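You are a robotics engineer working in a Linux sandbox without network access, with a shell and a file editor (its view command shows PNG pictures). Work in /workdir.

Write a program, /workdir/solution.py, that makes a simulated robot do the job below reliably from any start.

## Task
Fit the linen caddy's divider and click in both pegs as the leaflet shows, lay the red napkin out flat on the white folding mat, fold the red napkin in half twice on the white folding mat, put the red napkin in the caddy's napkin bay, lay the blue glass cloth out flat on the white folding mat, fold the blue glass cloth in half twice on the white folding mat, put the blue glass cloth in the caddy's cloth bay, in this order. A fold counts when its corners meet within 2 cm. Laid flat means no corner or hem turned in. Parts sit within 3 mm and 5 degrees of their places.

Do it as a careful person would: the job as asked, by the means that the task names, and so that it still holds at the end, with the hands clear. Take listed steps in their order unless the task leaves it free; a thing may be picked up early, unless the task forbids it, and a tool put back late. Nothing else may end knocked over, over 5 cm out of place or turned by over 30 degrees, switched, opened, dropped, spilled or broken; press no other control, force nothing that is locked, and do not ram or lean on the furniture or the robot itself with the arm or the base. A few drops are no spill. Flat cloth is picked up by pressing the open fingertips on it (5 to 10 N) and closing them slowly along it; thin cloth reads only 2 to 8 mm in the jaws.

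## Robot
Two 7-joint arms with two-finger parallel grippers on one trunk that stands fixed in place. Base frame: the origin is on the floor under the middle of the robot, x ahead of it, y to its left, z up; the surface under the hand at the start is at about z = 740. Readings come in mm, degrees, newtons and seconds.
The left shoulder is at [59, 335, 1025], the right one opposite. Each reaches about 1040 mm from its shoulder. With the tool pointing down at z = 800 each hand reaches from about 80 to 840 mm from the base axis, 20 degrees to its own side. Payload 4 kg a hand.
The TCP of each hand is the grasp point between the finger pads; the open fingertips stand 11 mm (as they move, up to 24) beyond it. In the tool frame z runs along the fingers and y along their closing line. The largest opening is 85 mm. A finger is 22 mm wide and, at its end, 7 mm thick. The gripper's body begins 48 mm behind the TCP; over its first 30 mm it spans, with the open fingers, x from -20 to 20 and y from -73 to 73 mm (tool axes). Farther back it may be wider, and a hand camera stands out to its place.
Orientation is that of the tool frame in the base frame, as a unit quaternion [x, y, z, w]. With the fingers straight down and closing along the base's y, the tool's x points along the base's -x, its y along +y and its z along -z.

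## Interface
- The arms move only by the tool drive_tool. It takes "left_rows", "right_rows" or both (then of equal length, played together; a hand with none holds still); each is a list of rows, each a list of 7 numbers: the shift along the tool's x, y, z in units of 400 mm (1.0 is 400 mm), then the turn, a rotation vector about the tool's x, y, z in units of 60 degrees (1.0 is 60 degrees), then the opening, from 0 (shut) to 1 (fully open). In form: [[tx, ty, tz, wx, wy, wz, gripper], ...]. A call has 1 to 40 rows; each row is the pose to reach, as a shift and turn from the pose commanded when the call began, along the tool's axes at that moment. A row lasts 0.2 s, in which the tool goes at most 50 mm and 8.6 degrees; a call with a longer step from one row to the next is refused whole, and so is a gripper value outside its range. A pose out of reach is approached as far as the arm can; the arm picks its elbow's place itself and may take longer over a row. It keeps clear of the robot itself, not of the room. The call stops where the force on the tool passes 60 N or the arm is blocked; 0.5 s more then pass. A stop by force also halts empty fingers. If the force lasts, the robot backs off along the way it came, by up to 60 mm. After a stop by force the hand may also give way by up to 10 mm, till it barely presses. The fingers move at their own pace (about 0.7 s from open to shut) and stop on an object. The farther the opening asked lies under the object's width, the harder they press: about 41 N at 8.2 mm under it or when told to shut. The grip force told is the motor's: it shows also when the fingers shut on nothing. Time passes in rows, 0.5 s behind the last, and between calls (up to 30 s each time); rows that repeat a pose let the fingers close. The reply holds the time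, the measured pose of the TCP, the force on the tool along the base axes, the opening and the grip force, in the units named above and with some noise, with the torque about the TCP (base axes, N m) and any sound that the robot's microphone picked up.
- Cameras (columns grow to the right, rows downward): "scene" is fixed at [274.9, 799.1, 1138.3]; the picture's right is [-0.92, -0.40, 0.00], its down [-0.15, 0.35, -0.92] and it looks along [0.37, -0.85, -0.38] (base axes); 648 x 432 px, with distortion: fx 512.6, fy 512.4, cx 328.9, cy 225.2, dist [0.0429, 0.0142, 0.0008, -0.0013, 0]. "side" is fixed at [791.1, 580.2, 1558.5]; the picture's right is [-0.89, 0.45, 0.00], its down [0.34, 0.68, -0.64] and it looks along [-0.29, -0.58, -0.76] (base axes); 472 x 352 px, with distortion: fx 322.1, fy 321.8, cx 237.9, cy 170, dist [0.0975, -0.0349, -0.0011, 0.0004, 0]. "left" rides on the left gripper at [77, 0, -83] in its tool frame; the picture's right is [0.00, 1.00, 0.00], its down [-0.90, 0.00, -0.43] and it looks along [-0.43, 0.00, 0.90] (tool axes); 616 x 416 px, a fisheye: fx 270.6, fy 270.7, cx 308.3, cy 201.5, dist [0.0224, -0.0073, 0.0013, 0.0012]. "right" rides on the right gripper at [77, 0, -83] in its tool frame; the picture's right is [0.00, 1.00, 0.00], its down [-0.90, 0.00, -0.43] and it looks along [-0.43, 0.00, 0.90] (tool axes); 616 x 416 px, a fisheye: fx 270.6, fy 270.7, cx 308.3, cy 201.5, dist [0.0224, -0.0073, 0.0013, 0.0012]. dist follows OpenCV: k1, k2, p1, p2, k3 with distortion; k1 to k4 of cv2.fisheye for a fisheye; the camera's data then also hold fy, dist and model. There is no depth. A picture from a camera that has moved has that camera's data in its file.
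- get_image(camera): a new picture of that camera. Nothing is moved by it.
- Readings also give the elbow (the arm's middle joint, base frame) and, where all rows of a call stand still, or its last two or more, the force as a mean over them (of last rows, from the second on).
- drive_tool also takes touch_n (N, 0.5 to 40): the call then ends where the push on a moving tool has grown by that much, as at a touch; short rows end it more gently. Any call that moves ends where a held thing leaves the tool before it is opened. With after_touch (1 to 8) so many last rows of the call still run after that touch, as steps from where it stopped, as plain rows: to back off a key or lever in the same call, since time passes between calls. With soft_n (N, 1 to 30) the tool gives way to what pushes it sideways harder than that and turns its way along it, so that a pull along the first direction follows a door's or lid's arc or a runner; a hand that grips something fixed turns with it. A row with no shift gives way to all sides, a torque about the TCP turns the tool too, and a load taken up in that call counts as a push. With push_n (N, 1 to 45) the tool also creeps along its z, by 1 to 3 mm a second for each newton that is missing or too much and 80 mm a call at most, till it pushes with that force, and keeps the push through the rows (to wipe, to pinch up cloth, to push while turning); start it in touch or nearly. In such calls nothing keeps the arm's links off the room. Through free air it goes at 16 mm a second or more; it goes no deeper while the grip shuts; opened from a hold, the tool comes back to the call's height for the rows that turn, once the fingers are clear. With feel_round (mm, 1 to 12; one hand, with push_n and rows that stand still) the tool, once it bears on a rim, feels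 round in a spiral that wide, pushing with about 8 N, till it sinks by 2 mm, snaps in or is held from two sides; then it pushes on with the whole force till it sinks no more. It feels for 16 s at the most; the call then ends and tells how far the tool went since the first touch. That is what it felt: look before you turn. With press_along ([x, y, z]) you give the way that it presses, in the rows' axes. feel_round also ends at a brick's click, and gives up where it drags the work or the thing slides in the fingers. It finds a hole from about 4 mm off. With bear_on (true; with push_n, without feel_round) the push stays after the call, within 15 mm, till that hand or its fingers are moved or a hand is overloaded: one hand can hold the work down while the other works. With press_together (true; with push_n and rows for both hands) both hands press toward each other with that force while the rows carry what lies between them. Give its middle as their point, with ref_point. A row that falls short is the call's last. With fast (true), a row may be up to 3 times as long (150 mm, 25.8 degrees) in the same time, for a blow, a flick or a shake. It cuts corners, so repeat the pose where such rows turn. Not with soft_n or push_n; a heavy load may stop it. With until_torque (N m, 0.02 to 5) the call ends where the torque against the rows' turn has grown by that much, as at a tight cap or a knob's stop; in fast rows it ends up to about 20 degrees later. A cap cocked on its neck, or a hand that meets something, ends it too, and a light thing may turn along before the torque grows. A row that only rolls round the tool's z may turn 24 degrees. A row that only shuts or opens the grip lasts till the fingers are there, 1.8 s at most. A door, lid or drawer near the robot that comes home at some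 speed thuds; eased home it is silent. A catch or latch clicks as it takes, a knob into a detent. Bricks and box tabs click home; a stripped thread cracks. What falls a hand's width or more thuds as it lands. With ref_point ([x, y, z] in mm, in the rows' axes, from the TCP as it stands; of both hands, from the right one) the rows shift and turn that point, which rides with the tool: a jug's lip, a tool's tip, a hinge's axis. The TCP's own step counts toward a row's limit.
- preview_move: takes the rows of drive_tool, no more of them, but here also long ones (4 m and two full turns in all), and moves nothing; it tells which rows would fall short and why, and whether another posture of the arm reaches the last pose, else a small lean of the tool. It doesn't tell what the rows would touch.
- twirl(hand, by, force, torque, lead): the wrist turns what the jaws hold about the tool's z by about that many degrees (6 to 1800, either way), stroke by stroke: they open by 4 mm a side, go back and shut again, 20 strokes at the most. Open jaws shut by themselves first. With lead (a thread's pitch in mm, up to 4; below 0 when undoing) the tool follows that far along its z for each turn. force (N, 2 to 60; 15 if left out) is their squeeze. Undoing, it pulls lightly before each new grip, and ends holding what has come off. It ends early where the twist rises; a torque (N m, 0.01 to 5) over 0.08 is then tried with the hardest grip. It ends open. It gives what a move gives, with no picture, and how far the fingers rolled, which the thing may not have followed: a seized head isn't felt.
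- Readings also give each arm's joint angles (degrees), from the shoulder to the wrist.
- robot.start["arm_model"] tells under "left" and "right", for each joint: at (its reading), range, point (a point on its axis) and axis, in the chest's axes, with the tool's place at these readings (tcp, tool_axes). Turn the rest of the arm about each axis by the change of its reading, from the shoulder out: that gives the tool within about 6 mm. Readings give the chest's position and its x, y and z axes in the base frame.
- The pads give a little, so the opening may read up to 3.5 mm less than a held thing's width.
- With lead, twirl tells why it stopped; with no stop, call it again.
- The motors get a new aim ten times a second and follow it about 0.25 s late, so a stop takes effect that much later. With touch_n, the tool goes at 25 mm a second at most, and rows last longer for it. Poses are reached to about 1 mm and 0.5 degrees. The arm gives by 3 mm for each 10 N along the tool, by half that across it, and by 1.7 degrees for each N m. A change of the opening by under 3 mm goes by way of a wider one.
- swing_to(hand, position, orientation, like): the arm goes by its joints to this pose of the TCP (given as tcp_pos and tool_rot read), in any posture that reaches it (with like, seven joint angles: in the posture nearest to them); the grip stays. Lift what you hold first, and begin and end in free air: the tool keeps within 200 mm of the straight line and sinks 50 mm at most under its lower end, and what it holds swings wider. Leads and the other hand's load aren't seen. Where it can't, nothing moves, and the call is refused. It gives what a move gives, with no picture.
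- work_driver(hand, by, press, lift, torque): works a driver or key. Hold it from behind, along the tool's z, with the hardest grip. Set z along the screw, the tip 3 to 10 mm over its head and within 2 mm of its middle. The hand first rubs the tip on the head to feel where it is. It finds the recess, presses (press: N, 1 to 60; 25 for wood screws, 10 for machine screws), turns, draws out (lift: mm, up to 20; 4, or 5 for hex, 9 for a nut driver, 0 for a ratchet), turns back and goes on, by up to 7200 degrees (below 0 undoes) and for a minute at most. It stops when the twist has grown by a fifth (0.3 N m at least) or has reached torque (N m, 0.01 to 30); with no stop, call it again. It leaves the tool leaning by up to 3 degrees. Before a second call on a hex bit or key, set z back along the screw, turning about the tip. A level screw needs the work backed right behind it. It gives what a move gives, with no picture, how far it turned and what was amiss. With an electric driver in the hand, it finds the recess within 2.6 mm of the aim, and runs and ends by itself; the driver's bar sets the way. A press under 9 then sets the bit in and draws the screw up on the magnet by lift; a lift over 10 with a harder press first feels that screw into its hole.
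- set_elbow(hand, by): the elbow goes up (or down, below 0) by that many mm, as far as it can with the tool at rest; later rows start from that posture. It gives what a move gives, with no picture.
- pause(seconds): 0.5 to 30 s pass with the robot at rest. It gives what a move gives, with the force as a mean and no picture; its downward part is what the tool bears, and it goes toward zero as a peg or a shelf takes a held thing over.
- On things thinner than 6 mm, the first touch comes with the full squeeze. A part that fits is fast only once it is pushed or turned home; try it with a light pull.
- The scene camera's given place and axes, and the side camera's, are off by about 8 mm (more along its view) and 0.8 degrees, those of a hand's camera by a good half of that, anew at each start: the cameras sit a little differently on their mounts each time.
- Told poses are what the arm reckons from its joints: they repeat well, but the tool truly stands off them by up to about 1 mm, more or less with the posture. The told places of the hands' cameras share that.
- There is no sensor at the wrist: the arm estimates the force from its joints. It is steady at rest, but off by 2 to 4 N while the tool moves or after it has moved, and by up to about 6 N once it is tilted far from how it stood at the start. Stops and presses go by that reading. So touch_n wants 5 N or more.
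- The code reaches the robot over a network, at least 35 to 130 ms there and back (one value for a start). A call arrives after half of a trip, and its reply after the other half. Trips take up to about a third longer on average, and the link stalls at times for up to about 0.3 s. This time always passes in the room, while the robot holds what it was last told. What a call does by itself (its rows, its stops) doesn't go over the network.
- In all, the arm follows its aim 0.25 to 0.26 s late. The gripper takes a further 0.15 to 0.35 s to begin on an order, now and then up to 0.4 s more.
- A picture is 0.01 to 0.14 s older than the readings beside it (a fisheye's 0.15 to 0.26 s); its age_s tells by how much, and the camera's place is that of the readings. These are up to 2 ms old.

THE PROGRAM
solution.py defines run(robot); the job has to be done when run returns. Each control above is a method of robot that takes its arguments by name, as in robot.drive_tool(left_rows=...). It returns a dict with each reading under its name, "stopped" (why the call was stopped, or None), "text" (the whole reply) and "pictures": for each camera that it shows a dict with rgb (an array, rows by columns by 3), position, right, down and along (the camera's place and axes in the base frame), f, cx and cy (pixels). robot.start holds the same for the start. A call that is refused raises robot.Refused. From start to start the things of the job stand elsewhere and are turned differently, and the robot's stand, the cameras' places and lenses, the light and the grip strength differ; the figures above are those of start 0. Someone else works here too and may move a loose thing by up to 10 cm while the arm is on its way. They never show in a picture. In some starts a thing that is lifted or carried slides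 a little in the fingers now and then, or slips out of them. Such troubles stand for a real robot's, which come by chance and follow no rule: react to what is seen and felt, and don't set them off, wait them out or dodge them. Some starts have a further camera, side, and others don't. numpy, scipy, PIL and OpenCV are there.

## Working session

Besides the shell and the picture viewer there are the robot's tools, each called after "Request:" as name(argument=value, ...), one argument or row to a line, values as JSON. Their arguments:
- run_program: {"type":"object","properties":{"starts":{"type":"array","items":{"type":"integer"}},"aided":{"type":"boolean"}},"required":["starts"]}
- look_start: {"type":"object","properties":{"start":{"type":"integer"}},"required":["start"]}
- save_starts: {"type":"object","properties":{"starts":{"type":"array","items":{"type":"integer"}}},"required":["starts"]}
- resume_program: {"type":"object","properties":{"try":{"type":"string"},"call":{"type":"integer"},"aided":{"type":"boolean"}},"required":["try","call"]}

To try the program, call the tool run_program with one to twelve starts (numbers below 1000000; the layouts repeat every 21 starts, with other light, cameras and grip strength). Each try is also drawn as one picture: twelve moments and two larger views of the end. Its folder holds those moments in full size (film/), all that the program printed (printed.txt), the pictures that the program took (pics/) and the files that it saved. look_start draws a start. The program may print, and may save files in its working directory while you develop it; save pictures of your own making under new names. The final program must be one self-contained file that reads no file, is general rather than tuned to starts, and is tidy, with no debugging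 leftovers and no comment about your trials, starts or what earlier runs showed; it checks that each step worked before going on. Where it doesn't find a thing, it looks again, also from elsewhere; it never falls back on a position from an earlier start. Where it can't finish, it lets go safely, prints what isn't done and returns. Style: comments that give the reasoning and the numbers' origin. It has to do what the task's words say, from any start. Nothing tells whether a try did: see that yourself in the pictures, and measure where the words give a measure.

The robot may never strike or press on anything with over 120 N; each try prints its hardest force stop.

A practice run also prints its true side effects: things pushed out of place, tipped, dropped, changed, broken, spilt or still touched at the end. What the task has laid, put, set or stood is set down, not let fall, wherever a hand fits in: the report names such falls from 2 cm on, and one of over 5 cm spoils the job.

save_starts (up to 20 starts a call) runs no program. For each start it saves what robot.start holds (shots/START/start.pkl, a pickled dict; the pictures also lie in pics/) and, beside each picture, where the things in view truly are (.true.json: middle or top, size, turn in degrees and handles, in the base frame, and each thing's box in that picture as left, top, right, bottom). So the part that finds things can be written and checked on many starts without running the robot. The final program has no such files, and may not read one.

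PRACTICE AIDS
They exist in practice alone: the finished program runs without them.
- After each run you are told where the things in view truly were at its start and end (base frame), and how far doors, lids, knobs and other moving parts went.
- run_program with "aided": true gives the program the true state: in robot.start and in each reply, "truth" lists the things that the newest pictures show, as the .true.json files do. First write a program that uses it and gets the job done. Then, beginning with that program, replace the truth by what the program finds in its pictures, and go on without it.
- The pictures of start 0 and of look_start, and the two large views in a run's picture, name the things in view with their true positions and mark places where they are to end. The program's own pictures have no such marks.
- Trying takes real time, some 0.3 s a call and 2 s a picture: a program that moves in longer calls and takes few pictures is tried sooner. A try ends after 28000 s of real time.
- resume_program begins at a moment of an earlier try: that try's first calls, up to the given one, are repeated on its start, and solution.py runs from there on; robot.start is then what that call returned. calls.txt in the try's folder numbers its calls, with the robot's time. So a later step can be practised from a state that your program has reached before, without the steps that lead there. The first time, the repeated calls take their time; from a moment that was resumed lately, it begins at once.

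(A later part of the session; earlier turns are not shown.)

```bash
cd /workdir; cat src/80_cloth.py src/85_fold.py dev/f3.py
```

```text
# ---------------------------------------------------------------- laying flat

SIDE = {'left': 1, 'right': -1}


def lifting_course(bench, grips, hand):
    """From two pinches straight up, then round and over until the cloth hangs across the mat."""
    tips = {h: anchor(grip) - 4 * grip.inward for h, grip in grips.items()}
    line, middle, grip = tips['left'] - tips['right'], (tips['left'] + tips['right']) / 2, grips[hand]
    swing, square = wrap(bearing(bench.mat_axes[:, 1]) - bearing(line)), unit(np.cross(line, UP))
    # The closing line turns the short way until it is square to the line between the hands.
    ahead, first = 1 if square @ grip.inward > 0 else -1, pinch_station(bench, grip)
    return [first._replace(way=ahead * first.way, pitch=ahead * first.pitch),
            Station([at(tips[hand], MAT_TOP + 90)], ahead * grip.inward, 0, 0.19)] + [
        Station([at(middle + moved * (bench.mat - middle) + SIDE[hand] * turn(UP, swung * swing) @ line / 2, MAT_TOP + rise)],
                turn(UP, swung * swing) @ square, 0, 0.1, 0, 28 * SIDE[hand])
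        for moved, swung, rise in ((0.3, 0, 200), (0.7, 0.2, 290), (1, 0.6, 320), (1, 1, 320))]


def laying_course(bench, hand, span, hang, ahead, aside, beyond):
    """Lay the hanging cloth down away from the robot, dragging it, until the hands are `ahead` of the mat's middle.

    With `beyond` its hem is first let down past the table's edge, 197 mm before the mat's middle.
    Drawn up over that edge and over the mat's, the trailing tips can't get under the cloth."""
    x, side = bench.mat_axes[:, 0], SIDE[hand]
    if beyond:
        path = (-185, hang + 32), (-222, hang + 15), (-222, hang - 50), (-150, hang - 70), (ahead - 160, 140), (ahead - 85, 60)
    else:
        path = (ahead - hang - 40, hang + 30), (ahead - hang - 22, hang - 5), (ahead - hang + 45, hang - 50), (ahead - 110, 100)
    y = aside + side * span / 2
    # A corner is let go along its diagonal and well pitched, else its tip keeps standing up.
    return [Station([bench.on_mat(along, y, MAT_TOP + rise)], x, 12, 0.1, 0, 28 * side) for along, rise in path] + [
        Station([bench.on_mat(ahead - 45, y, MAT_TOP + 30)], turn(UP, 30 * side) @ x, 20, 0.2),
        release_station(bench.on_mat(ahead, y, MAT_TOP + 4), turn(UP, 45 * side) @ x, 20, wipe=10)]


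def turns_over(grips):
    """Whether the side that is now on top will lie underneath."""
    line = grips['left'].edge - grips['right'].edge
    return sum(np.cross(grip.inward, line)[2] for grip in grips.values()) > 0


def pair_plans(bench, grips):
    """The ways to share two grips between the hands, as (cost, grips, poses)."""
    for one, other in (grips, grips[::-1]):
        line, taken = one.edge - other.edge, {'left': one, 'right': other}
        # The arms don't cross: the left hand is the left one, or at the cloth's left side the far one.
        if unit(line) @ bench.mat_axes[:, 1] > (-0.4 if unit(line) @ bench.mat_axes[:, 0] > 0 else 0.35):
            cost, poses = plan(bench, {h: lifting_course(bench, taken, h) + laying_course(
                bench, h, min(length(line) + 10, 285), 280, 135, 0, False) for h in HANDS})
            yield cost, taken, poses


def stretch(bench, longest):
    """Move the hands apart until the cloth between them is taut. Returns their span."""
    bot, across, zero = bench.bot, bench.mat_axes[:, 1], None
    while True:
        span = length(bot.tips('left') - bot.tips('right')) + 10
        bot.go({h: [(bot.place(h) + SIDE[h] * 5 * across, None, None)] for h in HANDS})
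        pull = (bot.force('right') - bot.force('left')) @ across / 2
        # The force reading shifts by a few newtons whenever the arms start to move, so the first step sets its zero.
        zero = pull if zero is None else zero
        print(' %.0f:%.1f' % (span, pull - zero), end='')  #DEV
        if not all(bot.holding(h) for h in HANDS):
            raise Setback('the cloth slid from the fingers')
        if pull - zero > 3 or span > longest:
            return span - 1.2 * (pull - zero) - 2


def spread(bench, grips, poses, size, odds):
    """Lift the cloth by two pinches, pull it taut between them and lay it out on the mat."""
    bot, x = bench.bot, bench.mat_axes[:, 0]
    pinch(bench, grips, poses)
    # A clean tip reads 2.4 mm at the most and takes 6 mm from the span; a kinked one takes more.
    held = sum(np.interp(bot.opening(h), (2.2, 3), (6, 16)) for h in HANDS)
    odds = {h: odds[h] if bot.opening(h) < 4.5 else min(odds[h], 0.5) for h in HANDS}
    bot.go({h: poses[h][1:6] for h in HANDS}, step=45, rest=1)
    bot.raise_elbows(HANDS)
    span = stretch(bench, length(size))
    cloth_probe(bench, 'hanging span %.0f' % span)  #DEV
    misses = np.abs(span + held - size)
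    # The left hand stays 150 mm from the mat's middle at most, which leaves room beside the caddy.
    if misses.min() < 28:
        hang = size[1 - misses.argmin()] - held / 2
        ahead, aside = (hang - held / 2) / 2, min(5, 152 - (span + held) / 2)
    elif span > size.max():
        hang, ahead, aside = 230, 90, 135 - span / 2
    else:
        # The hem below the likelier corner comes to lie near the mat's middle.
        hang, ahead, aside = size.max(), 130, min((odds['right'] - odds['left']) * span / 3, 115 - span / 2)
    for beyond in (True, False)[int(misses.min() >= 28 or not P['beyond']):]:
        courses = {h: laying_course(bench, h, span, hang, ahead, aside, beyond) for h in HANDS}
        cost, poses = plan(bench, courses, {h: (facing_of(bot.axes(h), x),) for h in HANDS}, {h: 0 for h in HANDS})
        print('  lay: held %.0f' % held, misses, 'beyond', beyond, 'cost %.0f' % cost, 'flip', turns_over(grips))  #DEV
        if cost < 300 and bot.reaches(poses):
            break
    else:
        raise Setback('the arms would not reach')
    bot.go({h: poses[h][:1 + beyond] for h in HANDS}, step=35, rest=3)
    bot.go({h: poses[h][1 + beyond:] for h in HANDS}, step=30)
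    heads = [(bot.tips(h), 0.95 if misses.min() < 12 else odds[h]) for h in HANDS]
    cloth_probe(bench, 'down ' + in_jaws(bench, HANDS))  #DEV
    release(bench, {h: course[-1].way for h, course in courses.items()}, wipe=10)
    return heads, x


def corner_odds(outline, trail):
    """The outline's vertices with the chance that each is a corner of the cloth.

    A crease meets a hem at 90 degrees or more, so a sharper vertex is a corner unless a pinch made
    it. What trails last behind the hands hung lowest, and that is always a corner."""
    vertices, odds = outline.vertices(), []
    for vertex in vertices:
        chance = np.interp(vertex.angle, (95, 115, 150), (0.8, 0.3, 0.05))
        if trail is not None:
            heads, way = trail
            if vertex.point @ way < (outline.rim @ way).min() + 12:
                chance = max(chance, np.interp(vertex.angle, (110, 150), (0.95, 0.5)))
            for head, was in heads:
                if length((vertex.point - head)[:2]) < 45:
                    chance = was * np.interp(vertex.angle, (115, 150), (1, 0.5))
        odds.append(chance)
    return vertices, odds


def promising_pairs(outline, size, trail):
    """Pairs of vertices for the two hands, as (promise, vertices, their odds of being corners)."""
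    pairs = []
    for (a, p), (b, q) in itertools.combinations(zip(*corner_odds(outline, trail)), 2):
        apart = length(a.point - b.point)
        if apart < 105:
            continue
        match = np.interp(min(np.abs(apart + 4 - size)), (14, 35), (1, 0))
        straight = min(outline.waviness(a.index, b.index), outline.waviness(b.index, a.index)) < 16
        # Two neighbouring corners end the search. A corner and a point of its hem bring a neighbour to light.
        neighbours = 0 if apart > size.max() + 20 else 0.35 + 0.4 * match + 0.25 * match * straight
        ending = max(p * q, 0.5 * match * max(p, q)) * neighbours
        opening = max(p, q) * (0.2 + 0.2 * straight + 0.1 * min(apart / 200, 1)) * (apart < size.max() + 20)
        # Taking the same two points again would change little.
        again = trail is not None and all(any(length((v.point - head)[:2]) < 50 for head, _ in trail[0]) for v in (a, b))
        pairs.append(((ending + (1 - ending) * opening) * (0.25 if again else 1), (a, b), (p, q)))
    return pairs


def vertex_grip(bench, vertex, chance, veer):
    """A fold springs out of the narrow pinch that suits a corner."""
    width = np.interp(chance, (0.5, 0.8, 0.9), (52, 42, P['tipW']))
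    return edge_grip(bench, vertex.point, turn(UP, veer) @ vertex.inward, width, 9, width * np.radians(3))


def drag_by_an_edge(bench, outline, trail, missed):
    """Drag the cloth over the mat by its likeliest corner."""
    options = []
    for vertex, chance in zip(*corner_odds(outline, trail)):
        for hand, veer in itertools.product(HANDS, (0, -30, 30)):
            grip = vertex_grip(bench, vertex, chance, veer)
            cost, poses = plan(bench, {hand: [pinch_station(bench, grip)]})
            cost += 0.1 * abs(veer) + 25 * (hand == 'left') + 40 * (1 - chance)
            options.append((cost + 30 * sum(length(vertex.point - point) < 25 for point in missed), {hand: grip}, poses, chance))
    _, grips, poses, chance = first_in_reach(bench, options)
    mark(bench, 'drag', list(grips.values()), [chance])  #DEV
    missed += [grip.edge for grip in grips.values()]
    pinch(bench, grips, poses)
    head, way = drag(bench, *grips)
    return [(head, chance)], way


def sides(outline, corners):
    """Like promising_pairs(), for a cloth that lies nearly flat."""
    vertices = []
    for corner in corners:
        inward = unit(corners.mean(0) - corner)
        near = outline.rim[length(np.cross(outline.rim - corner, inward)) < 11]
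        vertices.append(Vertex(0, corner + ((near - corner) @ inward).min() * inward, inward, 90))
    return [(0.9, (vertices[k - 1], vertices[k]), (0.95, 0.95)) for k in range(4)]


def spread_once(bench, outline, size, pairs, trail, missed):
    """The most promising move that the arms can make. Returns where the hands let go, and their way.

    `missed` lists the points where a move has failed since the cloth last changed."""
    best = -np.inf, None
    pairs = [(promise * 0.6 ** sum(length(v.point - point) < 25 for v in pair for point in missed), pair, odds)
             for promise, pair, odds in pairs if length((outline.middle - bench.mat)[:2]) < 200]
    for promise, pair, odds in sorted(pairs, key=lambda pair: -pair[0])[:6]:
        for veers in [(0, 0)] + list(itertools.product((25, -25), repeat=2)):
            if promise - 0.1 * any(veers) <= max(best[0], 0.12):
                break
            grips = [vertex_grip(bench, *choice) for choice in zip(pair, odds, veers)]
            for cost, taken, poses in pair_plans(bench, grips):
                # A pinch turns a tip under. Only if the cloth is turned over does it come to the top, to be smoothed out.
                merit = promise * (1 if turns_over(taken) else 1 - 0.4 * promise ** 2) - 0.1 * any(veers) - max(cost - 45, 0) / 200
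                if cost < 130 and merit > best[0]:
                    best = merit, (taken, poses, size, dict(zip(HANDS, odds if taken['left'] is grips[0] else odds[::-1])))
                    best_cost = cost  #DEV
    if best[1] is None:
        return drag_by_an_edge(bench, outline, trail, missed)
    mark(bench, 'pair %.2f cost %.0f' % (best[0], best_cost), list(best[1][0].values()), list(best[1][3].values()))  #DEV
    missed += [grip.edge for grip in best[1][0].values()]
    if not hover(bench, *best[1][:2]):
        raise Setback('the arms would not reach')
    return spread(bench, *best[1])


def flatness(outline, size):
    """None unless the cloth lies open; else its corners, how far short of each it ends, and whether its hems lie well."""
    if outline.area < 0.85 * size.prod():
        return None
    corners, gaps = outline.corners()
    ends = [outline.nearest(corner) for corner in corners]
    waves = max(outline.waviness(ends[k - 1], ends[k]) for k in range(4))
    sides = length(corners - np.roll(corners, 1, 0))
    short = min((np.tile(wanted, 2) - sides for wanted in (size, size[::-1])), key=lambda short: np.abs(short).sum()).max()
    print('  flat? gaps', gaps, 'waves %.0f short %.0f area %.2f' % (waves, short, outline.area / size.prod()))  #DEV
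    if gaps.max() > 45 or waves > 35 or short > 45:
        return None
    # A hem that is turned in takes 20 mm or more from the outline, and a blunt corner some of that too.
    return corners, gaps, max(waves - 4, short) < 16 + max(gaps.max() - 10, 0) and outline.area > 0.955 * size.prod()


def lay_flat(bench, colour, around):
    """Returns the flat cloth's outline."""
    size, trail, missed, smoothed = CLOTH_SIDES[colour], None, [], 0
    for _ in range(ROUNDS):
        outline = see_cloth(bench, colour, around)
        around = outline.middle
        corners, gaps, even = flatness(outline, size) or (None, None, False)
        defects(bench, corners, gaps)  #DEV
        # A tip that stands upright falls 9 mm short of its corner, one that is turned in 12 mm or more.
        if smoothed and even and gaps.max() < 9 and np.all(np.abs((corners - bench.mat) @ bench.mat_axes)[:, :2] < MAT_HALF + 10):
            return outline
        if smoothed and bench.bot.state['time_s'] > P['until'] and corners is not None: return outline  #DEV
        if bench.bot.state['time_s'] > P['until'] + 60: break  #DEV
        try:
            if corners is not None and (smoothed == 0 or smoothed < 3 and gaps.max() > 8):
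                outward = unit(corners - corners.mean(0))
                smooth(bench, [(corner - max(62, 2 * gap + 10) * way, way) for corner, way, gap in zip(corners, outward, gaps) if gap > 8 or not smoothed])
                smoothed += 1
            else:
                pairs = promising_pairs(outline, size, trail) if corners is None else sides(outline, corners)
                trail = spread_once(bench, outline, size, pairs, trail, missed)
                around, missed, smoothed = bench.mat, [], 0
        except Setback as trouble:
            print('Laying out the %s cloth: %s.' % (colour, trouble))
            if any(bench.bot.tips(h)[2] > CADDY_RIM + 30 and bench.bot.asked[h] == 0 for h in HANDS):
                trail, missed, around = None, [], bench.mat
            put_down(bench)
    raise Setback("the %s cloth won't lie flat" % colour)


# ---------------------------------------------------------------- folding

HEM = 21.0  # so much of a pinched hem stands upright in the jaws


def hem_grip(bench, outline, corner, beside, along, width, drop):
    """A pinch on the edge between two corners, `along` mm from the first."""
    way = unit(beside - corner)
    inward = np.cross(UP, way) * np.sign(np.cross(UP, way) @ (outline.middle - corner))
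    offsets = outline.rim - corner - along * way
    # The outer finger has to clear whatever sticks out most across its width.
    near = (length(np.cross(offsets, inward)) < 12) & (length(offsets) < 40)
    edge = corner + along * way + min(offsets[near] @ inward, default=0) * inward
    grips = [edge_grip(bench, edge, inward, width - spare, 10 - spare, drop) for spare in (0, 2, 4)]
    return next((grip for grip in grips if grip.sweep == grip.width), grips[0])


def folding_course(bench, grip, moved, goals, level):
    """Carry a pinch over to its mirror image, in which the edge `moved` lies on the edge `goals`.

    Both edges are pairs of corners, and it is the first ones that have to meet."""
    old, new = unit(moved[1] - moved[0]), unit(goals[1] - goals[0])
    mirror = np.outer(new, old) + np.outer(np.cross(new, UP), np.cross(UP, old))
    start, way = at(anchor(grip), MAT_TOP), -mirror @ grip.inward
    end = at(goals[0] + mirror @ (grip.edge + (HEM + P['short']) * grip.inward - moved[0]), MAT_TOP + level)
    swing = wrap(bearing(way) - bearing(grip.inward))
    # The arc stays a tenth inside the half circle about the crease, so the lower half isn't lifted.
    arc = [Station([start + (end - start) * s + np.sin(np.pi * s) ** 0.8 * 0.45 * length(end - start) * UP],
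                   turn(UP, s * swing) @ grip.inward, -3, 0.29) for s in np.arange(1, 8) / 8]
    return [pinch_station(bench, grip)] + arc + [Station([end, end + 24 * way], way, -3, 0.6, 14)]


def end_of(corners, way, first):
    """The two corners that lie farthest along a way; of these the one farthest along `first` leads."""
    return sorted(sorted(corners, key=lambda corner: corner @ way)[2:], key=lambda corner: -corner @ first)


def halved(outline, way):
    """The outline that a fold along this way should leave."""
    moved, goals = (end_of(outline.corners()[0], sign * way, np.cross(UP, way)) for sign in (-1, 1))
    ring = goals + [(goals[k] + moved[k]) / 2 for k in (1, 0)]
    return Outline(np.concatenate([np.linspace(ring[k - 1], ring[k], 100, endpoint=False) for k in range(4)]), True)


def fold_options(bench, outline, way, opened=None):
    """The ways to share a fold between the hands, as (cost, grips, poses, courses, way).

    For the second fold, `opened` points from the first crease to the open side."""
    first, second = np.cross(UP, way) if opened is None else opened, opened is not None
    moved, goals = (end_of(outline.corners()[0], sign * way, first) for sign in (-1, 1))
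    grips = [hem_grip(bench, outline, *moved[::order], *values) for order, values in zip((1, -1), P['second'] if second else [P['first']] * 2)]
    if second:
        # The hands are too wide to stand upright this close. Beside the crease, one layer brings the other along.
        grips[1] = grips[1]._replace(care=0.01)
    courses = [folding_course(bench, grip, moved[::order], goals[::order], P['level2'] if second else P['level1']) for grip, order in zip(grips, (1, -1))]
    options = []
    for hands in itertools.permutations(HANDS):
        taken, own = dict(zip(hands, grips)), dict(zip(hands, courses))
        if (taken['left'].edge - taken['right'].edge)[1] > -60:
            cost, poses = plan(bench, own, facing_away(taken) if second else None)
            # A fold needs the whole sweep, to catch every layer and to keep the cloth in its place.
            options.append((cost + 30 * sum(grip.sweep < grip.width for grip in grips), taken, poses, own, way))
    return options
TRUE_SIDES = {'red': np.array([298.0, 298.0]), 'blue': np.array([277.0, 311.0])}
def true_up(bench, colour, outline):
    """Draw the corners of the flat cloth to those of a rectangle in the middle of the mat."""
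    for _ in range(4):
        corners = outline.corners()[0]
        local = (corners - bench.mat) @ bench.mat_axes
        half = min((TRUE_SIDES[colour][::order] / 2 for order in (1, -1)), key=lambda half: np.abs(np.abs(local[:, :2]).mean(0) - half).sum())
        shifts = np.array([bench.on_mat(*(np.sign(p[:2]) * half - [0, 3]), corner[2]) - corner for p, corner in zip(local, corners)])
        shifts -= shifts.mean(0) * min(1, 6 / length(shifts.mean(0)))
        outward = unit(corners - corners.mean(0)); need = 0.5 * length(shifts) + (shifts * outward).sum(1)
        print('true_up', shifts[:, :2].round().astype(int).tolist()); cs(bench, 'truth')
        if length(shifts).max() < 6: break
        nudge(bench, [(at(corners[k] - 45 * outward[k], MAT_TOP), shifts[k]) for k in np.argsort(-need)[:2]], bench.mat_axes[:, 0])
        outline = see_cloth(bench, colour, bench.mat)
    return outline
def stack_corner(outline, goal, ways):
    """Where the outline's two edges near a corner would meet."""
    corner = goal
    for _ in range(2):
        local = (outline.rim - corner) @ np.transpose(ways)
        corner = corner + sum(way * max(local[(np.abs(local[:, 1 - k] + 21) < 11) & (np.abs(local[:, k]) < 70), k], default=0) for k, way in enumerate(ways))
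    return at(corner, MAT_TOP)
def bare_spot(bench, outline, corner):
    spots = corner + grid(np.arange(-120, 121, 6), np.arange(-120, 121, 6), 0); rim = outline.rim[:, :2].astype(np.float32)
    spots = spots[(np.abs((spots - bench.mat) @ bench.mat_axes)[:, :2] < MAT_HALF - 1).all(1) & (clearance(spots + TIP * UP, tool(0), 20, bench.obstacles()) > 4)]
    return next(spot for spot in sorted(spots, key=lambda spot: length(spot - corner)) if cv2.pointPolygonTest(rim, spot[:2].tolist(), True) < -17)
def shortfalls(corner, ways, layers, bare):
    zero = yield bare, []
    found = []
    for way, other in (ways, ways[::-1]):
        for depth in (5, 11, 17, 24, 32):
            if (yield corner - depth * way - 22 * other, [-way]) - zero > (layers - 0.45) * LAYER: break
        found.append(depth - 4)
    tip = (yield corner - (found[0] + 10) * ways[0] - (found[1] + 10) * ways[1], -np.array(ways)) - zero
    return np.array(found), tip / LAYER
def align(bench, colour, goals, layers):
    """goals: list of (corner of the bottom layer, its two outward ways)"""
    for attempt in range(P['rounds']):
        outline = see_cloth(bench, colour, bench.mat); report(bench, 'ONCE' if layers == 2 else 'TWICE', outline)
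        corners = [stack_corner(outline, *goal) for goal in goals]; bares = [bare_spot(bench, outline, c) for c in corners]
        found = feel(bench, [[c - 10 * sum(ways), bare, c - 35 * sum(ways)] for c, (_, ways), bare in zip(corners, goals, bares)], goals[0][1][0],
                     [shortfalls(c, ways, layers, bare) for c, (_, ways), bare in zip(corners, goals, bares)])
        shifts = []
        for corner, (goal, ways), (short, tip) in zip(corners, goals, found):
            over = np.array(ways) @ (corner - goal); outer = over > short / 2
            shift = np.where(outer, -short, short) * (short > 3)
            print('  over', over.round(), 'short', short, 'tip %.1f' % tip, 'shift', shift)
            shifts.append((corner - (28 + short * ~outer) @ np.array(ways), shift @ np.array(ways)))
        if max(length(shift) for _, shift in shifts) < 5: break
        nudge(bench, shifts, goals[0][1][0])
    else:
        outline = see_cloth(bench, colour, bench.mat); report(bench, 'ONCE' if layers == 2 else 'TWICE', outline)
    return outline
def fold(bench, options):
    bot = bench.bot
    print('  fold options', [(np.round(o[0]).item(), ''.join(h[0] for h in o[1]), round(bearing(o[4]))) for o in sorted(options, key=lambda o: o[0])[:4]])  #DEV
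    _, grips, poses, courses, way = first_in_reach(bench, options)
    mark(bench, 'fold', list(grips.values()), [g.sweep for g in grips.values()])  #DEV
    layers(bench, grips, way)  #DEV
    pinch(bench, grips, poses)
    bot.go({h: poses[h][1:] for h in grips}, step=25, rest=1)
    print('  over pitch %s lean %s' % ([round(np.degrees(np.arcsin(-bot.axes(h)[:, 2] @ courses[h][-1].way))) for h in grips], [round(lean_of(bot.axes(h))) for h in grips]), in_jaws(bench, grips))  #DEV
    SNAP and snap(bench, 'over', ('scene',))
    lay_hem(bench, {h: course[-1].way for h, course in courses.items()}); cs(bench, 'laid')
    return way
def fold_up(bench, colour, outline):
    x, y = bench.mat_axes.T[:2]
    outline = true_up(bench, colour, outline)
    plans = []
    for w1, w2 in ((x, -y), (-x, -y), (-y, x), (-y, -x), (x, y), (y, x)):
        later = min(o[0] for o in fold_options(bench, halved(outline, w1), w2, w1)) + 40 * (w1 @ y > 0.5 or w2 @ y > 0.5) + P['prefer'] * abs(w1 @ y)
        plans.append((min(o[0] for o in fold_options(bench, outline, w1)) + later, w1, w2))
    _, w1, w2 = min(plans, key=lambda p: p[0]); across = np.cross(UP, w1)
    goals = [(c, (w1, s * across)) for c, s in zip(end_of(outline.corners()[0], w1, across), (1, -1))]
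    goals = [(stack_corner(outline, *g), g[1]) for g in goals]
    fold(bench, fold_options(bench, outline, w1))
    if P['sm1']: smooth(bench, [(c - 62 * unit(sum(ways)), unit(sum(ways))) for c, ways in goals], 2); cs(bench, 'smoothed')
    outline = align(bench, colour, goals, 2); checkpoint(bench, 'once')
    goal = (stack_corner(outline, end_of(outline.corners()[0], w2, w1)[0], (w2, w1)), (w2, w1))
    fold(bench, fold_options(bench, outline, w2, w1))
    if P['sm2']:
        see = see_cloth(bench, colour, bench.mat); report(bench, 'TWICE', see)
        smooth(bench, [(goal[0] - 62 * unit(w1 + w2), unit(w1 + w2))], 4); cs(bench, 'smoothed')
    outline = align(bench, colour, [goal], 4)
    return outline, w1, w2
SNAP = True
P.update(first=(52,38,2.2),second=[(48,42,3.6),(16,42,3.6)],level1=6,level2=10,short=2,rounds=3,sm1=1,sm2=1,prefer=0)
```

```bash
cd /workdir; cat dev/devhead.py dev/e53.py; cat dev/f2.py; cat dev/mk.sh dev/x2.sh
```

```text
# ---- dev helpers
import time, os, sys, json, pickle
np.set_printoptions(precision=1, suppress=True, linewidth=200)
def show(b,h,tag=''):
    s=b.state; print(tag,h,'t',s['time_s'],'p',s[h+'_tcp_pos'],'F',s[h+'_contact_force'],'o',s[h+'_opening'],'gf',s[h+'_grasp_force'],'q',np.round(s[h+'_joint angles']).astype(int).tolist(), ('STOP '+s['stopped'][:90]) if s['stopped'] else '')
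def truth(b,name):
    for t in b.state.get('truth',[]):
        if t['name']==name: return t
def T(b,N,tag=''):
    t=truth(b,N); print(tag,'t=%.1f'%b.state['time_s'],t and (np.array(t['own_corners']).astype(int).tolist(),t['lies_open'],t['top_z']))
def loadpic(f):
    c={k:(np.array(v) if isinstance(v,list) else v) for k,v in json.load(open(f.replace('.png','.json'))).items()}
    c['rgb']=cv2.imread(f)[...,::-1].copy(); return c
def ortho(c,x0,x1,y0,y1,z,res=1.0):
    xs=np.arange(x1,x0,-res); ys=np.arange(y1,y0,-res); X,Y=np.meshgrid(xs,ys,indexing='ij')
    uv=project(c,np.stack([X,Y,np.full_like(X,z)],-1)).astype(np.float32)
    return cv2.remap(c['rgb'],uv[...,0],uv[...,1],cv2.INTER_CUBIC)
_logf=None
def log(*a):
    global _logf
    if _logf is None: _logf=open('log.txt','w')
    _logf.write(' '.join(str(x) for x in a)+'\n'); _logf.flush()
_print=print
print=log
def tool_of(c):
    F=camera_axes(c); M=np.array([[0,1,0],[-.9,0,-.43],[-.43,0,.9]]).T; M/=np.linalg.norm(M,axis=0); R=F@np.linalg.inv(M); return c['position']-R@[77,0,-83],R
def loadhand(f,err=None,g=85):
    c=loadpic(f); p,R=tool_of(c)
    if err is not None: c=remounted(c,err)
    c['free']=free_pixels(c,p,R,g); return c
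_mounts={}
def tool_at(c,s,h):
    if (s,h) not in _mounts:
        st=pickle.load(open('/workdir/shots/%d/start.pkl'%s,'rb')); c0=st['pictures'][h]; R=Rotation.from_quat(st[h+'_tool_rot']).as_matrix()
        _mounts[s,h]=(R.T@(np.array(c0['position'])-st[h+'_tcp_pos']),R.T@camera_axes(c0),st[h+'_opening'])
    t,M,g=_mounts[s,h]; R=Rotation.from_matrix(camera_axes(c)@np.linalg.inv(M)).as_matrix(); return c['position']-R@t,R,g
def probe(bench,what,tag=''):
    b=bench.bot
    if 'truth' not in b.state: return
    n={'red':'red marker peg','blue':'blue marker peg','divider':'caddy divider'}[what]
    b.picture('scene'); t=truth(b,n); c=truth(b,'linen caddy')
    print('   TRUTH',tag,what,t and (t['centre'],t['yaw'],t['tilt']),'caddy',c and (c['centre'][:2],c['yaw']))
def log(*a,end='\n'):
    global _logf
    if _logf is None: _logf=open('log.txt','w')
    _logf.write(' '.join(str(x) for x in a)+end); _logf.flush()
print=log
_NAMES={'red':'red napkin','blue':'blue glass cloth'}
_n=[0]; _last={}
def cloth_truth(bench):
    t=truth(bench.bot,_NAMES[bench.colour]) if 'truth' in bench.bot.state else None
    return t
def spreads(c):
    d=lambda i,j:int(np.linalg.norm(c[i]-c[j]))
    return [d(0,1),d(1,2),d(2,3),d(3,0),d(0,2),d(1,3)]
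def cloth_probe(bench,tag):
    t=cloth_truth(bench)
    if t:
        c=np.array(t['own_corners']); print('  TRUTH',tag,'t=%.0f'%bench.bot.state['time_s'],(c-at(bench.mat,742)).astype(int).tolist(),'open',t['lies_open'],'top',int(t['top_z'])-742,'d',spreads(c))
def sketch(bench,colour,cam,outline,target):
    _n[0]+=1; bench.colour=colour
    v=TopView(cam,target,260,744,1.0); im=np.ascontiguousarray(v.rgb[::-1,::-1,::-1])
    px=lambda p:(int(round(519-(p[1]-v.origin[1]))),int(round(519-(p[0]-v.origin[0]))))
    t=cloth_truth(bench)
    if outline is not None:
        for p in outline.rim[::3]: cv2.circle(im,px(p),0,(0,255,0),-1)
    if t:
        for k,p in enumerate(t['own_corners']): cv2.circle(im,px(p),4,(0,255,255),1); cv2.putText(im,'%d:%d'%(k,p[2]-742),(px(p)[0]+5,px(p)[1]),0,0.5,(0,0,0),1)
    cv2.putText(im,'%d t%.0f %s'%(_n[0],bench.bot.state['time_s'],t and t['lies_open']),(5,25),0,0.8,(255,0,255),2)
    _last.update(im=im,px=px,name='look%02d.jpg'%_n[0]); cv2.imwrite(_last['name'],im)
    pickle.dump(dict(colour=colour,rim=outline and outline.rim,truth=t,mat=bench.mat,cam={k:x for k,x in cam.items() if k not in ('red','blue','white','grey','light')},tint=bench.eyes.tint[cam['hand']],target=target),open('look%02d.pkl'%_n[0],'wb'))
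    print('LOOK',_n[0],colour,outline and 'area %.2f box %s whole %s'%(outline.area/CLOTH_SIDES[colour].prod(),length(outline.box-np.roll(outline.box,1,0))[:2],outline.whole)); cloth_probe(bench,'')
def mark(bench,tag,grips,odds):
    t=cloth_truth(bench); near=[]
    for g in grips:
        cv2.arrowedLine(_last['im'],_last['px'](g.edge-g.outside*g.inward),_last['px'](g.edge+(g.width-g.outside)*g.inward),(255,0,255),2)
        if t: d=length((np.array(t['own_corners'])-g.edge)[:,:2]); o=np.array(t['own_corners'])[d.argmin()]-g.edge; near.append(('c%d'%d.argmin(),int(o@g.inward),int(o@np.cross(UP,g.inward)),'z%d'%(o[2]+g.edge[2]-742)))
    cv2.putText(_last['im'],tag,(5,510),0,0.7,(255,0,255),2); cv2.imwrite(_last['name'],_last['im'])
    print(' MOVE',tag,np.round(odds,2).tolist(),near)
def checkpoint(bench,tag):
    api=bench.bot.api; ov=bench.overview; al=bench.eyes.album; st=bench.bot.state
    bench.bot.api=None; bench.overview=[]; bench.eyes.album={h:[None]*8 for h in HANDS}; bench.bot.state={k:v for k,v in st.items() if k!='pictures'}
    d={k:v for k,v in bench.__dict__.items() if k not in ('bot','eyes','caddy')}
    pickle.dump(dict(empty=bench.bot.empty,bench=d,caddy=bench.caddy.__dict__,error=bench.eyes.error,tint=bench.eyes.tint,arm_model=st['arm_model']),open('bench.pkl','wb'))
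    bench.bot.api=api; bench.overview=ov; bench.eyes.album=al; bench.bot.state=st
    print('CHECKPOINT',tag,'t',st['time_s'],'real %.0f'%(time.time()-_t0),'cpu %.0f'%time.process_time())
_t0=time.time()
def restored(robot,folder):
    d=pickle.load(open('/workdir/runs/%s/bench.pkl'%folder,'rb')); robot.start.setdefault('arm_model',d['arm_model']); robot.start.setdefault('pictures',{})
    bench=Bench(robot); bench.__dict__.update(d['bench']); bench.caddy=Caddy.__new__(Caddy); bench.caddy.__dict__.update(d['caddy'])
    bench.bot.empty=d.get('empty',bench.bot.empty); bench.eyes.error,bench.eyes.tint=d['error'],d['tint']; bench.eyes.album={h:[None]*8 for h in HANDS}
    return bench
def own(bench): return np.array(cloth_truth(bench)['own_corners'])
def joints(bench,tag=''): print('   q',tag,{h[0]:np.round(bench.bot.state[h+'_joint angles']).astype(int).tolist() for h in HANDS})
def in_jaws(bench,hands):
    t=cloth_truth(bench); out=''
    if t:
        for h in hands:
            d=(np.array(t['own_corners'])-bench.bot.tips(h))@bench.bot.axes(h); o=np.argsort(length(d))
            for k in [o[0]]+[j for j in o[1:] if length(d[j])<45]: out+=' %s:c%d%s'%(h[0],k,(d[k]*[1,1,-1]).round().astype(int).tolist())
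    return out
def START():
    import re
    m=re.search(r'start(\d+)',os.getcwd()); return int(m.group(1)) if m else -1
P=dict(short=2,drag_x=-30,until=260,tipW=32,wider=9,press=12,stow='spine',spineW=46,iron=1.5,ironF=8,beyond=True,first=(50,38,2.2),second=[(50,42,4)],level1=8,level2=12,fsmooth=True)
def defects(bench,corners,gaps):
    t=cloth_truth(bench)
    if t is None or corners is None: return
    out=''
    for k,c in enumerate(np.array(t['own_corners'])):
        j=length((corners-c)[:,:2]).argmin(); u=unit(corners.mean(0)-corners[j]); d=c-corners[j]; m=corners[j]-bench.mat
        out+=' c%d%s%s(in %.0f side %.0f z %.0f gap %.0f)'%(k,'NF'[int(m[0]>0)],'RL'[int(m[1]>0)],d@u,d@np.cross(UP,u),c[2]-742,gaps[j])
    print('  DEFECTS',out,'d',spreads(np.array(t['own_corners']))[:4],'open',t['lies_open'])
def jaw_pictures(bench,hands,tag):
    if 'truth' not in bench.bot.state: return
    for h in hands:
        cam=bench.eyes.look(h); _n.append(0); b=bench.bot
        d=(own(bench)-b.tips(h))@b.axes(h)*[1,1,-1]
        pickle.dump(dict(cam={k:x for k,x in cam.items() if k not in ('red','blue','white','grey','light')},tint=bench.eyes.tint[h],colour=bench.colour,d=d,o=b.opening(h),tag=tag),open('jaw%02d.pkl'%len(_n),'wb'))
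def close_up(bench,point,tag):
    if 'truth' not in bench.bot.state: return
    h='left' if point[1]>bench.mat[1] else 'right'
    try:
        bench.alone(h); cam=bench.eyes.view(h,point,190)
    except Setback: return
    pickle.dump(dict(cam={k:x for k,x in cam.items() if k not in ('red','blue','white','grey','light')},tint=bench.eyes.tint[h],colour=bench.colour,corners=own(bench),point=point),open('close_%s.pkl'%tag,'wb'))
ROUNDS=14
MASKS=[]
def report(bench,tag,outline):
    t=cloth_truth(bench); c,g=outline.corners(); out='%s t=%.0f sides %s'%(tag,bench.bot.state['time_s'],length(c-np.roll(c,1,0)).round().astype(int).tolist())
    if t:
        T=np.array(t['own_corners']); D=length((T[:,None]-T)[...,:2]); Z=(T[:,2]-742).astype(int).tolist()
        if tag=='ONCE':
            pr=min(([(0,1),(3,2)],[(0,3),(1,2)]),key=lambda pr:sum(D[p] for p in pr)); out+=' ERR %s'%[(p,(T[p[1]]-T[p[0]]).round().astype(int).tolist()) for p in pr]
        else: out+=' SPREAD xy %.0f 3d %.0f %s'%(D.max(),length(T[:,None]-T).max(),(T-T.mean(0))[:,:2].round().astype(int).tolist())
        out+=' z %s top %d'%(Z,t['top_z']-742)
    if tag=='STOWED': L=bench.caddy.local(outline.rim)-bench.caddy.local(bench.caddy.bay(bench.colour)); out+=' in bay %s %s'%(L.min(0)[:2].round(),L.max(0)[:2].round())
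    print(out); checkpoint(bench,tag)
P.update(short=2,first=(20,40,2.2),second=[(20,41,3.6),(22,42,3.6)],level1=5,level2=9,stow='hem',stowW=42,stowalong=22,stowdrop=4.5)
_L={}
def layers(bench,grips,way):
    """note which corners a fold moves"""
    t=cloth_truth(bench)
    if not t: return
    c=own(bench); order=np.argsort(c@way)
    if t['lies_open']>0.7:
        _L.clear(); _L['first']=way; _L['pairs']={}
        for h,g in grips.items():
            top=min(order[:2],key=lambda k:length(c[k]-g.edge)); side=np.cross(UP,way); side=side*np.sign(side@(c[top]-c.mean(0)))
            _L['pairs'][h]=(top,max(order[2:],key=lambda k:c[k]@side),side)
    elif 'pairs' in _L:
        _L['second']=way; a,b=sorted(_L['pairs'].values(),key=lambda p:-p[2]@way); _L['stack']=[a[1],a[0],b[0],b[1]]
def report(bench,tag,outline):
    t=cloth_truth(bench); c,g=outline.corners(); out='%s t=%.0f sides %s'%(tag,bench.bot.state['time_s'],length(c-np.roll(c,1,0)).round().astype(int).tolist())
    if t and 'pairs' in _L:
        T=np.array(t['own_corners']); D=length((T[:,None]-T)[...,:2]); Z=(T[:,2]-742).astype(int)
        if tag=='ONCE':
            for h,(a,b,side) in sorted(_L['pairs'].items()): d=T[a]-T[b]; out+=' %s(ahead %.0f in %.0f z %d/%d)'%(h[0],d@_L['first'],-d@side,Z[a],Z[b])
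        elif 'stack' in _L:
            S=_L['stack']; out+=' SPREAD xy %.0f 3d %.0f'%(D.max(),length(T[:,None]-T).max())
            ax=np.array([_L['second'],_L['first']]) if tag=='TWICE' else np.eye(3)[:2]
            out+=' L2-4 %s z %s'%(((T[S[1:]]-T[S[0]])@ax.T).round().astype(int).tolist(),Z[S].tolist())
        out+=' top %d'%(t['top_z']-742)
    if tag=='STOWED': L=bench.caddy.local(outline.rim)-bench.caddy.local(bench.caddy.bay(bench.colour)); out+=' in bay %s %s'%(L.min(0)[:2].round(),L.max(0)[:2].round())
    print(out); checkpoint(bench,tag)
def cs(bench, tag):
    if not cloth_truth(bench): return
    T = own(bench) - at(bench.mat, 742); print(' ', tag, 't%.0f' % bench.bot.state['time_s'], T.round().astype(int).tolist(), 'top', int(cloth_truth(bench)['top_z'] - 742), 'd', spreads(T), 'open', cloth_truth(bench)['lies_open'])
def snap(bench, tag, cams=('scene', 'side')):
    for c in cams:
        try: cv2.imwrite('snap%02d_%s_%s.png' % (len(_n), tag, c), bench.bot.picture(c)['rgb'][..., ::-1])
        except Exception as e: pass
    _n.append(0)
def own_or_none(bench): return own(bench) if cloth_truth(bench) else None
def moved(bench, before, shifts):
    if before is not None: print('   nudged', [s[:2].round().astype(int).tolist() for s in shifts], '->', (own(bench) - before).round().astype(int).tolist())
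def felt(bench, asked, heights):
    T = own_or_none(bench); out = ''
    for h, (point, inwards) in asked.items():
        out += ' | %s %.1f F%.0f' % (h[0], heights[h], bench.bot.force(h)[2])
        if T is not None and len(inwards): out += ' %s' % [int(min((point - c) @ n for n in inwards)) for c in T if length((c - point)[:2]) < 90]
    print('   felt', out)
P.update(nudgeF=5)
def run(robot):
    bench = restored(robot, '050_start1504'); bench.colour = 'blue'
    outline = see_cloth(bench, 'blue', bench.mat); cs(bench, 'flat')
    fold_up(bench, 'blue', outline); snap(bench, 'end', ('scene',))
def tuck(point, way, width=54):
    return Grip(at(point, MAT_TOP) - width / 2 * way, way, width, 0, width / 2, 0, 0.02)
def let_go(bench, hands, opening=20):
    bot = bench.bot
    bot.drive({h: [(bot.place(h) - back * bot.axes(h)[:, 2], bot.axes(h), opening) for back in (0, 0.3, 0, 0.3, 4, 12, 24, 40)] for h in hands})
def held(tips, camera, pitch_way=None, pitch=0, lean=0, opening=None):
    axes = tool(bearing(camera), lean)
    if pitch: axes = turn(np.cross(UP, pitch_way), pitch) @ axes
    return tips - TIP * axes[:, 2], axes, opening
def unshear(bench, outline):
    bot = bench.bot; corners = outline.corners()[0]
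    d = [length(corners[k] - corners[k + 2]) for k in (0, 1)]; k = int(np.argmin(d)); print('diagonals', np.round(d)); P['pull'] = 8 + 0.55 * abs(d[0] - d[1])
    if abs(d[0] - d[1]) < 9: return
    a, b = sorted((corners[k], corners[k + 2]), key=lambda c: -c[1]); out = {'left': unit(a - b), 'right': unit(b - a)}
    pins = {'left': a - 65 * out['left'], 'right': b - 65 * out['right']}
    cost, poses = plan(bench, {h: [Station([at(pins[h] + s * out[h], MAT_TOP + 1.5) for s in (0, 30)], out[h], 0, 4, 8, 0, 0.03)] for h in HANDS}); print('cost', cost)
    bot.travel({h: (poses[h][0][0] + 30 * UP, poses[h][0][1], 8) for h in HANDS}, level=830)
    bot.go({h: [(poses[h][0][0] + 4 * UP, None, None)] for h in HANDS}, step=25, rest=1)
    bot.drive({h: [(poses[h][0][0] + (4 - 0.3 * (k % 2)) * UP + s * out[h], poses[h][0][1], 8) for k, s in enumerate(np.r_[0, 0, 0, np.linspace(0, P['pull'], 8), P['pull']])] for h in HANDS}, push_n=P['pullF'])
    cs(bench, 'pulled'); print([bot.force(h) for h in HANDS])
    bot.go({h: [(bot.place(h) + 30 * UP, None, None)] for h in HANDS}, step=25); cs(bench, 'unsheared')
def u_fold(bench, colour, outline):
    bot = bench.bot; x, y = bench.mat_axes.T[:2]; corners = outline.corners()[0]
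    back, front = (end_of(corners, s * x, y) for s in (-1, 1))
    mids = [(a + b) / 2 for a, b in zip(back, front)]; line = unit(mids[0] - mids[1]); way = np.cross(line, UP)
    half = (length(front[0] - back[0]) + length(front[1] - back[1])) / 4 + 4; L = length(mids[0] - mids[1]) + 8; c = np.mean(mids, 0); q = L / 2 - P['hold']; hang = half - 22
    top = lambda z, a=0, b=0: bench.on_mat(a, b, MAT_TOP + z)
    for inset in [P['pre']] * bool(P['pre']) + [P['hold']]:
        grips = {h: tuck(c + SIDE[h] * (L / 2 - inset) * line, way, 54 if inset == (P['pre'] or P['hold']) else P['W2']) for h in HANDS}
        cost, poses = plan(bench, {h: [pinch_station(bench, g)] for h, g in grips.items()}, facing_away(grips)); print('cost', cost)
        if inset == (P['pre'] or P['hold']):
            hover(bench, grips, poses); mark(bench, 'fold', list(grips.values()), [0]); pinch(bench, grips, poses)
        else:
            bot.go({h: [(poses[h][0][0] + z * UP, poses[h][0][1], P['W2']) for z in (45, 20, P['z2'])] for h in HANDS}, step=20, rest=1); cs(bench, 'astride')
            bot.drive({h: [(*bot.pose(h)[:2], P['W2'] * s) for s in (0.5, 0)] for h in HANDS}); print([bot.opening(h) for h in HANDS])
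        cs(bench, 'pinched')
        if inset != P['hold']:
            bot.go({h: [(poses[h][0][0] + 4 * UP, None, None)] for h in HANDS}); let_go(bench, HANDS, 16); cs(bench, 'creased'); SNAP and snap(bench, 'creased', ('scene',))
    lean = {h: lean_of(bot.axes(h)) for h in HANDS}
    straight = lambda z, a, b=0, pitch=0: {h: held(top(z, a, b + SIDE[h] * q), SIDE[h] * y, x, pitch, lean[h] + P['lean1']) for h in HANDS}
    def play(path, step, rest): bot.go({h: [p[h] for p in path] for h in HANDS}, step=step, rest=rest)
    X0, Y0, end, g, pitch = -10, -140, 30, P['g'], 30
    a0 = (c - bench.mat) @ x; b0 = (c - bench.mat) @ y
    play([straight(60, a0, b0), straight(hang + 15, a0, b0)], 30, 1)
    if P['lay1']:
        play([straight(hang + 15, -115), straight(hang - 3, -90), straight(hang - 30, -45), straight(45, 8), straight(10, 53)], 25, 2); cs(bench, 'once')
        play([straight(70, 35), straight(hang + 15, 0, -20)], 30, 0)
    play([straight(hang + 25, X0, -40)], 30, 2); cs(bench, 'hanging'); SNAP and snap(bench, 'hang', ('scene',))
    def U(phi, centre):
        cph, sph = np.cos(np.radians(phi)), np.sin(np.radians(phi))
        return {h: held(centre + SIDE[h] * (q * cph * (1 - 0.08 * sph) + g / 2 * sph) * y, SIDE[h] * y * cph + x * sph, -x * cph + SIDE[h] * y * sph, pitch * np.clip((phi - 30) / 45, 0, 1), lean[h] * (1 - phi / 90) + P['lean1'] + (P['lean2'] - P['lean1']) * phi / 90) for h in HANDS}
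    path = [U(phi, top(hang + 25, X0, -40 + (Y0 + 40) * phi / 90)) for phi in range(10, 91, 10)]
    print(bot.reaches({h: [p[h] for p in path] for h in HANDS}))
    play(path, 20, 4); cs(bench, 'U'); SNAP and snap(bench, 'U')
    br = P['brush']
    play([U(90, top(z, X0 + br * s, b)) for z, b, s in ((hang + 20, Y0, 1), (hang - 3, Y0 + 30, 0.6), (hang - 25, Y0 + 85, 0.1), (50, end - 45, 0), (10, end, 0))], 20, 2); cs(bench, 'down'); SNAP and snap(bench, 'down', ('scene',))
    front = bot.tips('left'); first = HANDS if not P['adv'] else ['left']
    bot.drive({h: [(bot.place(h) - back * bot.axes(h)[:, 2] + SIDE[h] * min(2.5 + back / 2, 5) * y, bot.axes(h), min(11 + back, 18)) for back in (0, 0.3, 4, 10, 18, 30, 55)] for h in first}); cs(bench, 'one free')
    tips = at(front + (P['adv'] - g) * y, MAT_TOP + P['zr'])
    if P['adv']:
        bot.go({'left': [(bot.place('left') + 80 * y + 90 * UP, None, None), (top(230, -30, 330), tool(0, 10), None)]})
        bot.go({'right': [held(tips + 6 * UP - 0.6 * P['adv'] * y, x, y, (P['pitchr'] - 30) / 2, P['lean2']), held(tips, x, y, P['pitchr'], P['lean2'])]}, step=15, rest=1)
        let_go(bench, ['right'], 14)
    cs(bench, 'TWICE')
    outline = see_cloth(bench, colour, bench.mat)
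    bot.travel({'right': bot.parked('right')}); SNAP and snap(bench, 'twice', ('scene',))
    return front, hang, outline
def stow(bench, colour, tips, hang, outline):
    bot = bench.bot; x, y = bench.mat_axes.T[:2]; caddy = bench.caddy; opening = P['W3']
    near = outline.rim[np.abs((outline.rim - tips) @ x) < 11]; edge = ((near - tips) @ y).max(); print('edge ahead of front tuck', round(edge))
    outer = at(tips + (edge + P['out3']) * y, MAT_TOP + P['z3']); pitch = np.degrees(np.arcsin(P['drop3'] / opening))
    p, r, _ = held(outer - opening / 2 * y + (P['drop3'] / 2 + 1) * UP, x, y, pitch)
    bot.travel({'left': (p - 50 * r[:, 2], r, opening)}, rest=1)
    if SNAP: cv2.imwrite('snap%02d_over_left.png' % len(_n), bot.picture('left')['rgb'][..., ::-1]); _n.append(0)
    bot.go({'left': [(p, r, opening)]}, step=15, rest=1); f = bot.force('left')
    if P['pin3']:
        shares = np.r_[0, 0, np.linspace(0, 1, 10), 1]
        bot.drive({'left': [(p - P['pin3'] * opening * s * y + 0.3 * (k % 2) * x, r, opening * (1 - s)) for k, s in enumerate(shares)]}, push_n=8)
    else:
        bot.drive({'left': [(p - P['drop3'] / 2 * s * UP + s * P['rise3'] * UP, r, opening * (1 - s)) for s in (0.2, 0.4, 0.6, 0.8, 1, 1)]})
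    print('F', f, bot.force('left'), 'tips', (bot.tips('left') - at(tips, MAT_TOP)).round()); cs(bench, 'regripped %.1f' % bot.opening('left'))
    start = bot.tips('left'); bay = caddy.bay(colour) + (75 - P['hold']) * caddy.x; br = P['brush2']
    pose = lambda along, z, pitch, aside=0: held(at(bay + along * caddy.y + aside * caddy.x, CADDY_FLOOR + z), caddy.x, caddy.y, pitch, P['lean3'])
    far = next(a for a in range(60, 0, -2) if clearance(*pose(a, P['z4'], P['pitch4'])[:2], 18, bench.obstacles()) > 3); print('far', far)
    bot.go({'left': [held(at(start - 12 * y, MAT_TOP + 70), x, y, 25), held(at(start - 45 * y, MAT_TOP + hang + 30), x, y, 25)]}, step=25, rest=1)
    bot.go({'left': [pose(-150, hang + 30, 15, br)]}, step=30, rest=4); cs(bench, 'hanging'); SNAP and snap(bench, 'hang_stow', ('scene',))
    bot.go({'left': [pose(-110, hang + 8, 15, br), pose(-40, hang - 15, 15, br / 3), pose(10, 65, 15), pose(far, 35, P['pitch4']), pose(far, P['z4'], P['pitch4'])]}, step=20, rest=2); cs(bench, 'down')
    let_go(bench, ['left'], 18); cs(bench, 'free')
    outline = see_cloth(bench, colour, caddy.bay(colour)); cs(bench, 'STOWED'); SNAP and snap(bench, 'stowed', ('scene',))
    L = caddy.local(outline.rim) - caddy.local(caddy.bay(colour)); print('in bay', L.min(0)[:2].round(), L.max(0)[:2].round())
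def rest_of(bench, colour, outline):
    stow(bench, colour, *u_fold(bench, colour, outline))
SNAP = True
P.update(pull=18, pullF=10, hold=62, pre=24, W2=36, z2=5, lean1=0, lean2=0, lean3=0, lay1=False, g=20, brush=25, W3=56, z3=15, look=True)
P.update(lay1=True, adv=16, zr=14, pitchr=15, W3=36, z3=13, y3=4, pitch3=15, brush2=0, z4=13, pitch4=12)
#!/bin/bash
# mk.sh experiment.py -> solution.py (library + dev helpers + experiment); also dev/lib.py
cd /workdir
cat src/[1-8]*.py dev/devhead.py > dev/lib.py
[ -n "$1" ] && cat dev/lib.py "$1" > solution.py && python3 -m py_compile solution.py
exit 0
#!/bin/bash
cd /workdir; cat "$@" > /tmp/exp.py; dev/mk.sh /tmp/exp.py
```

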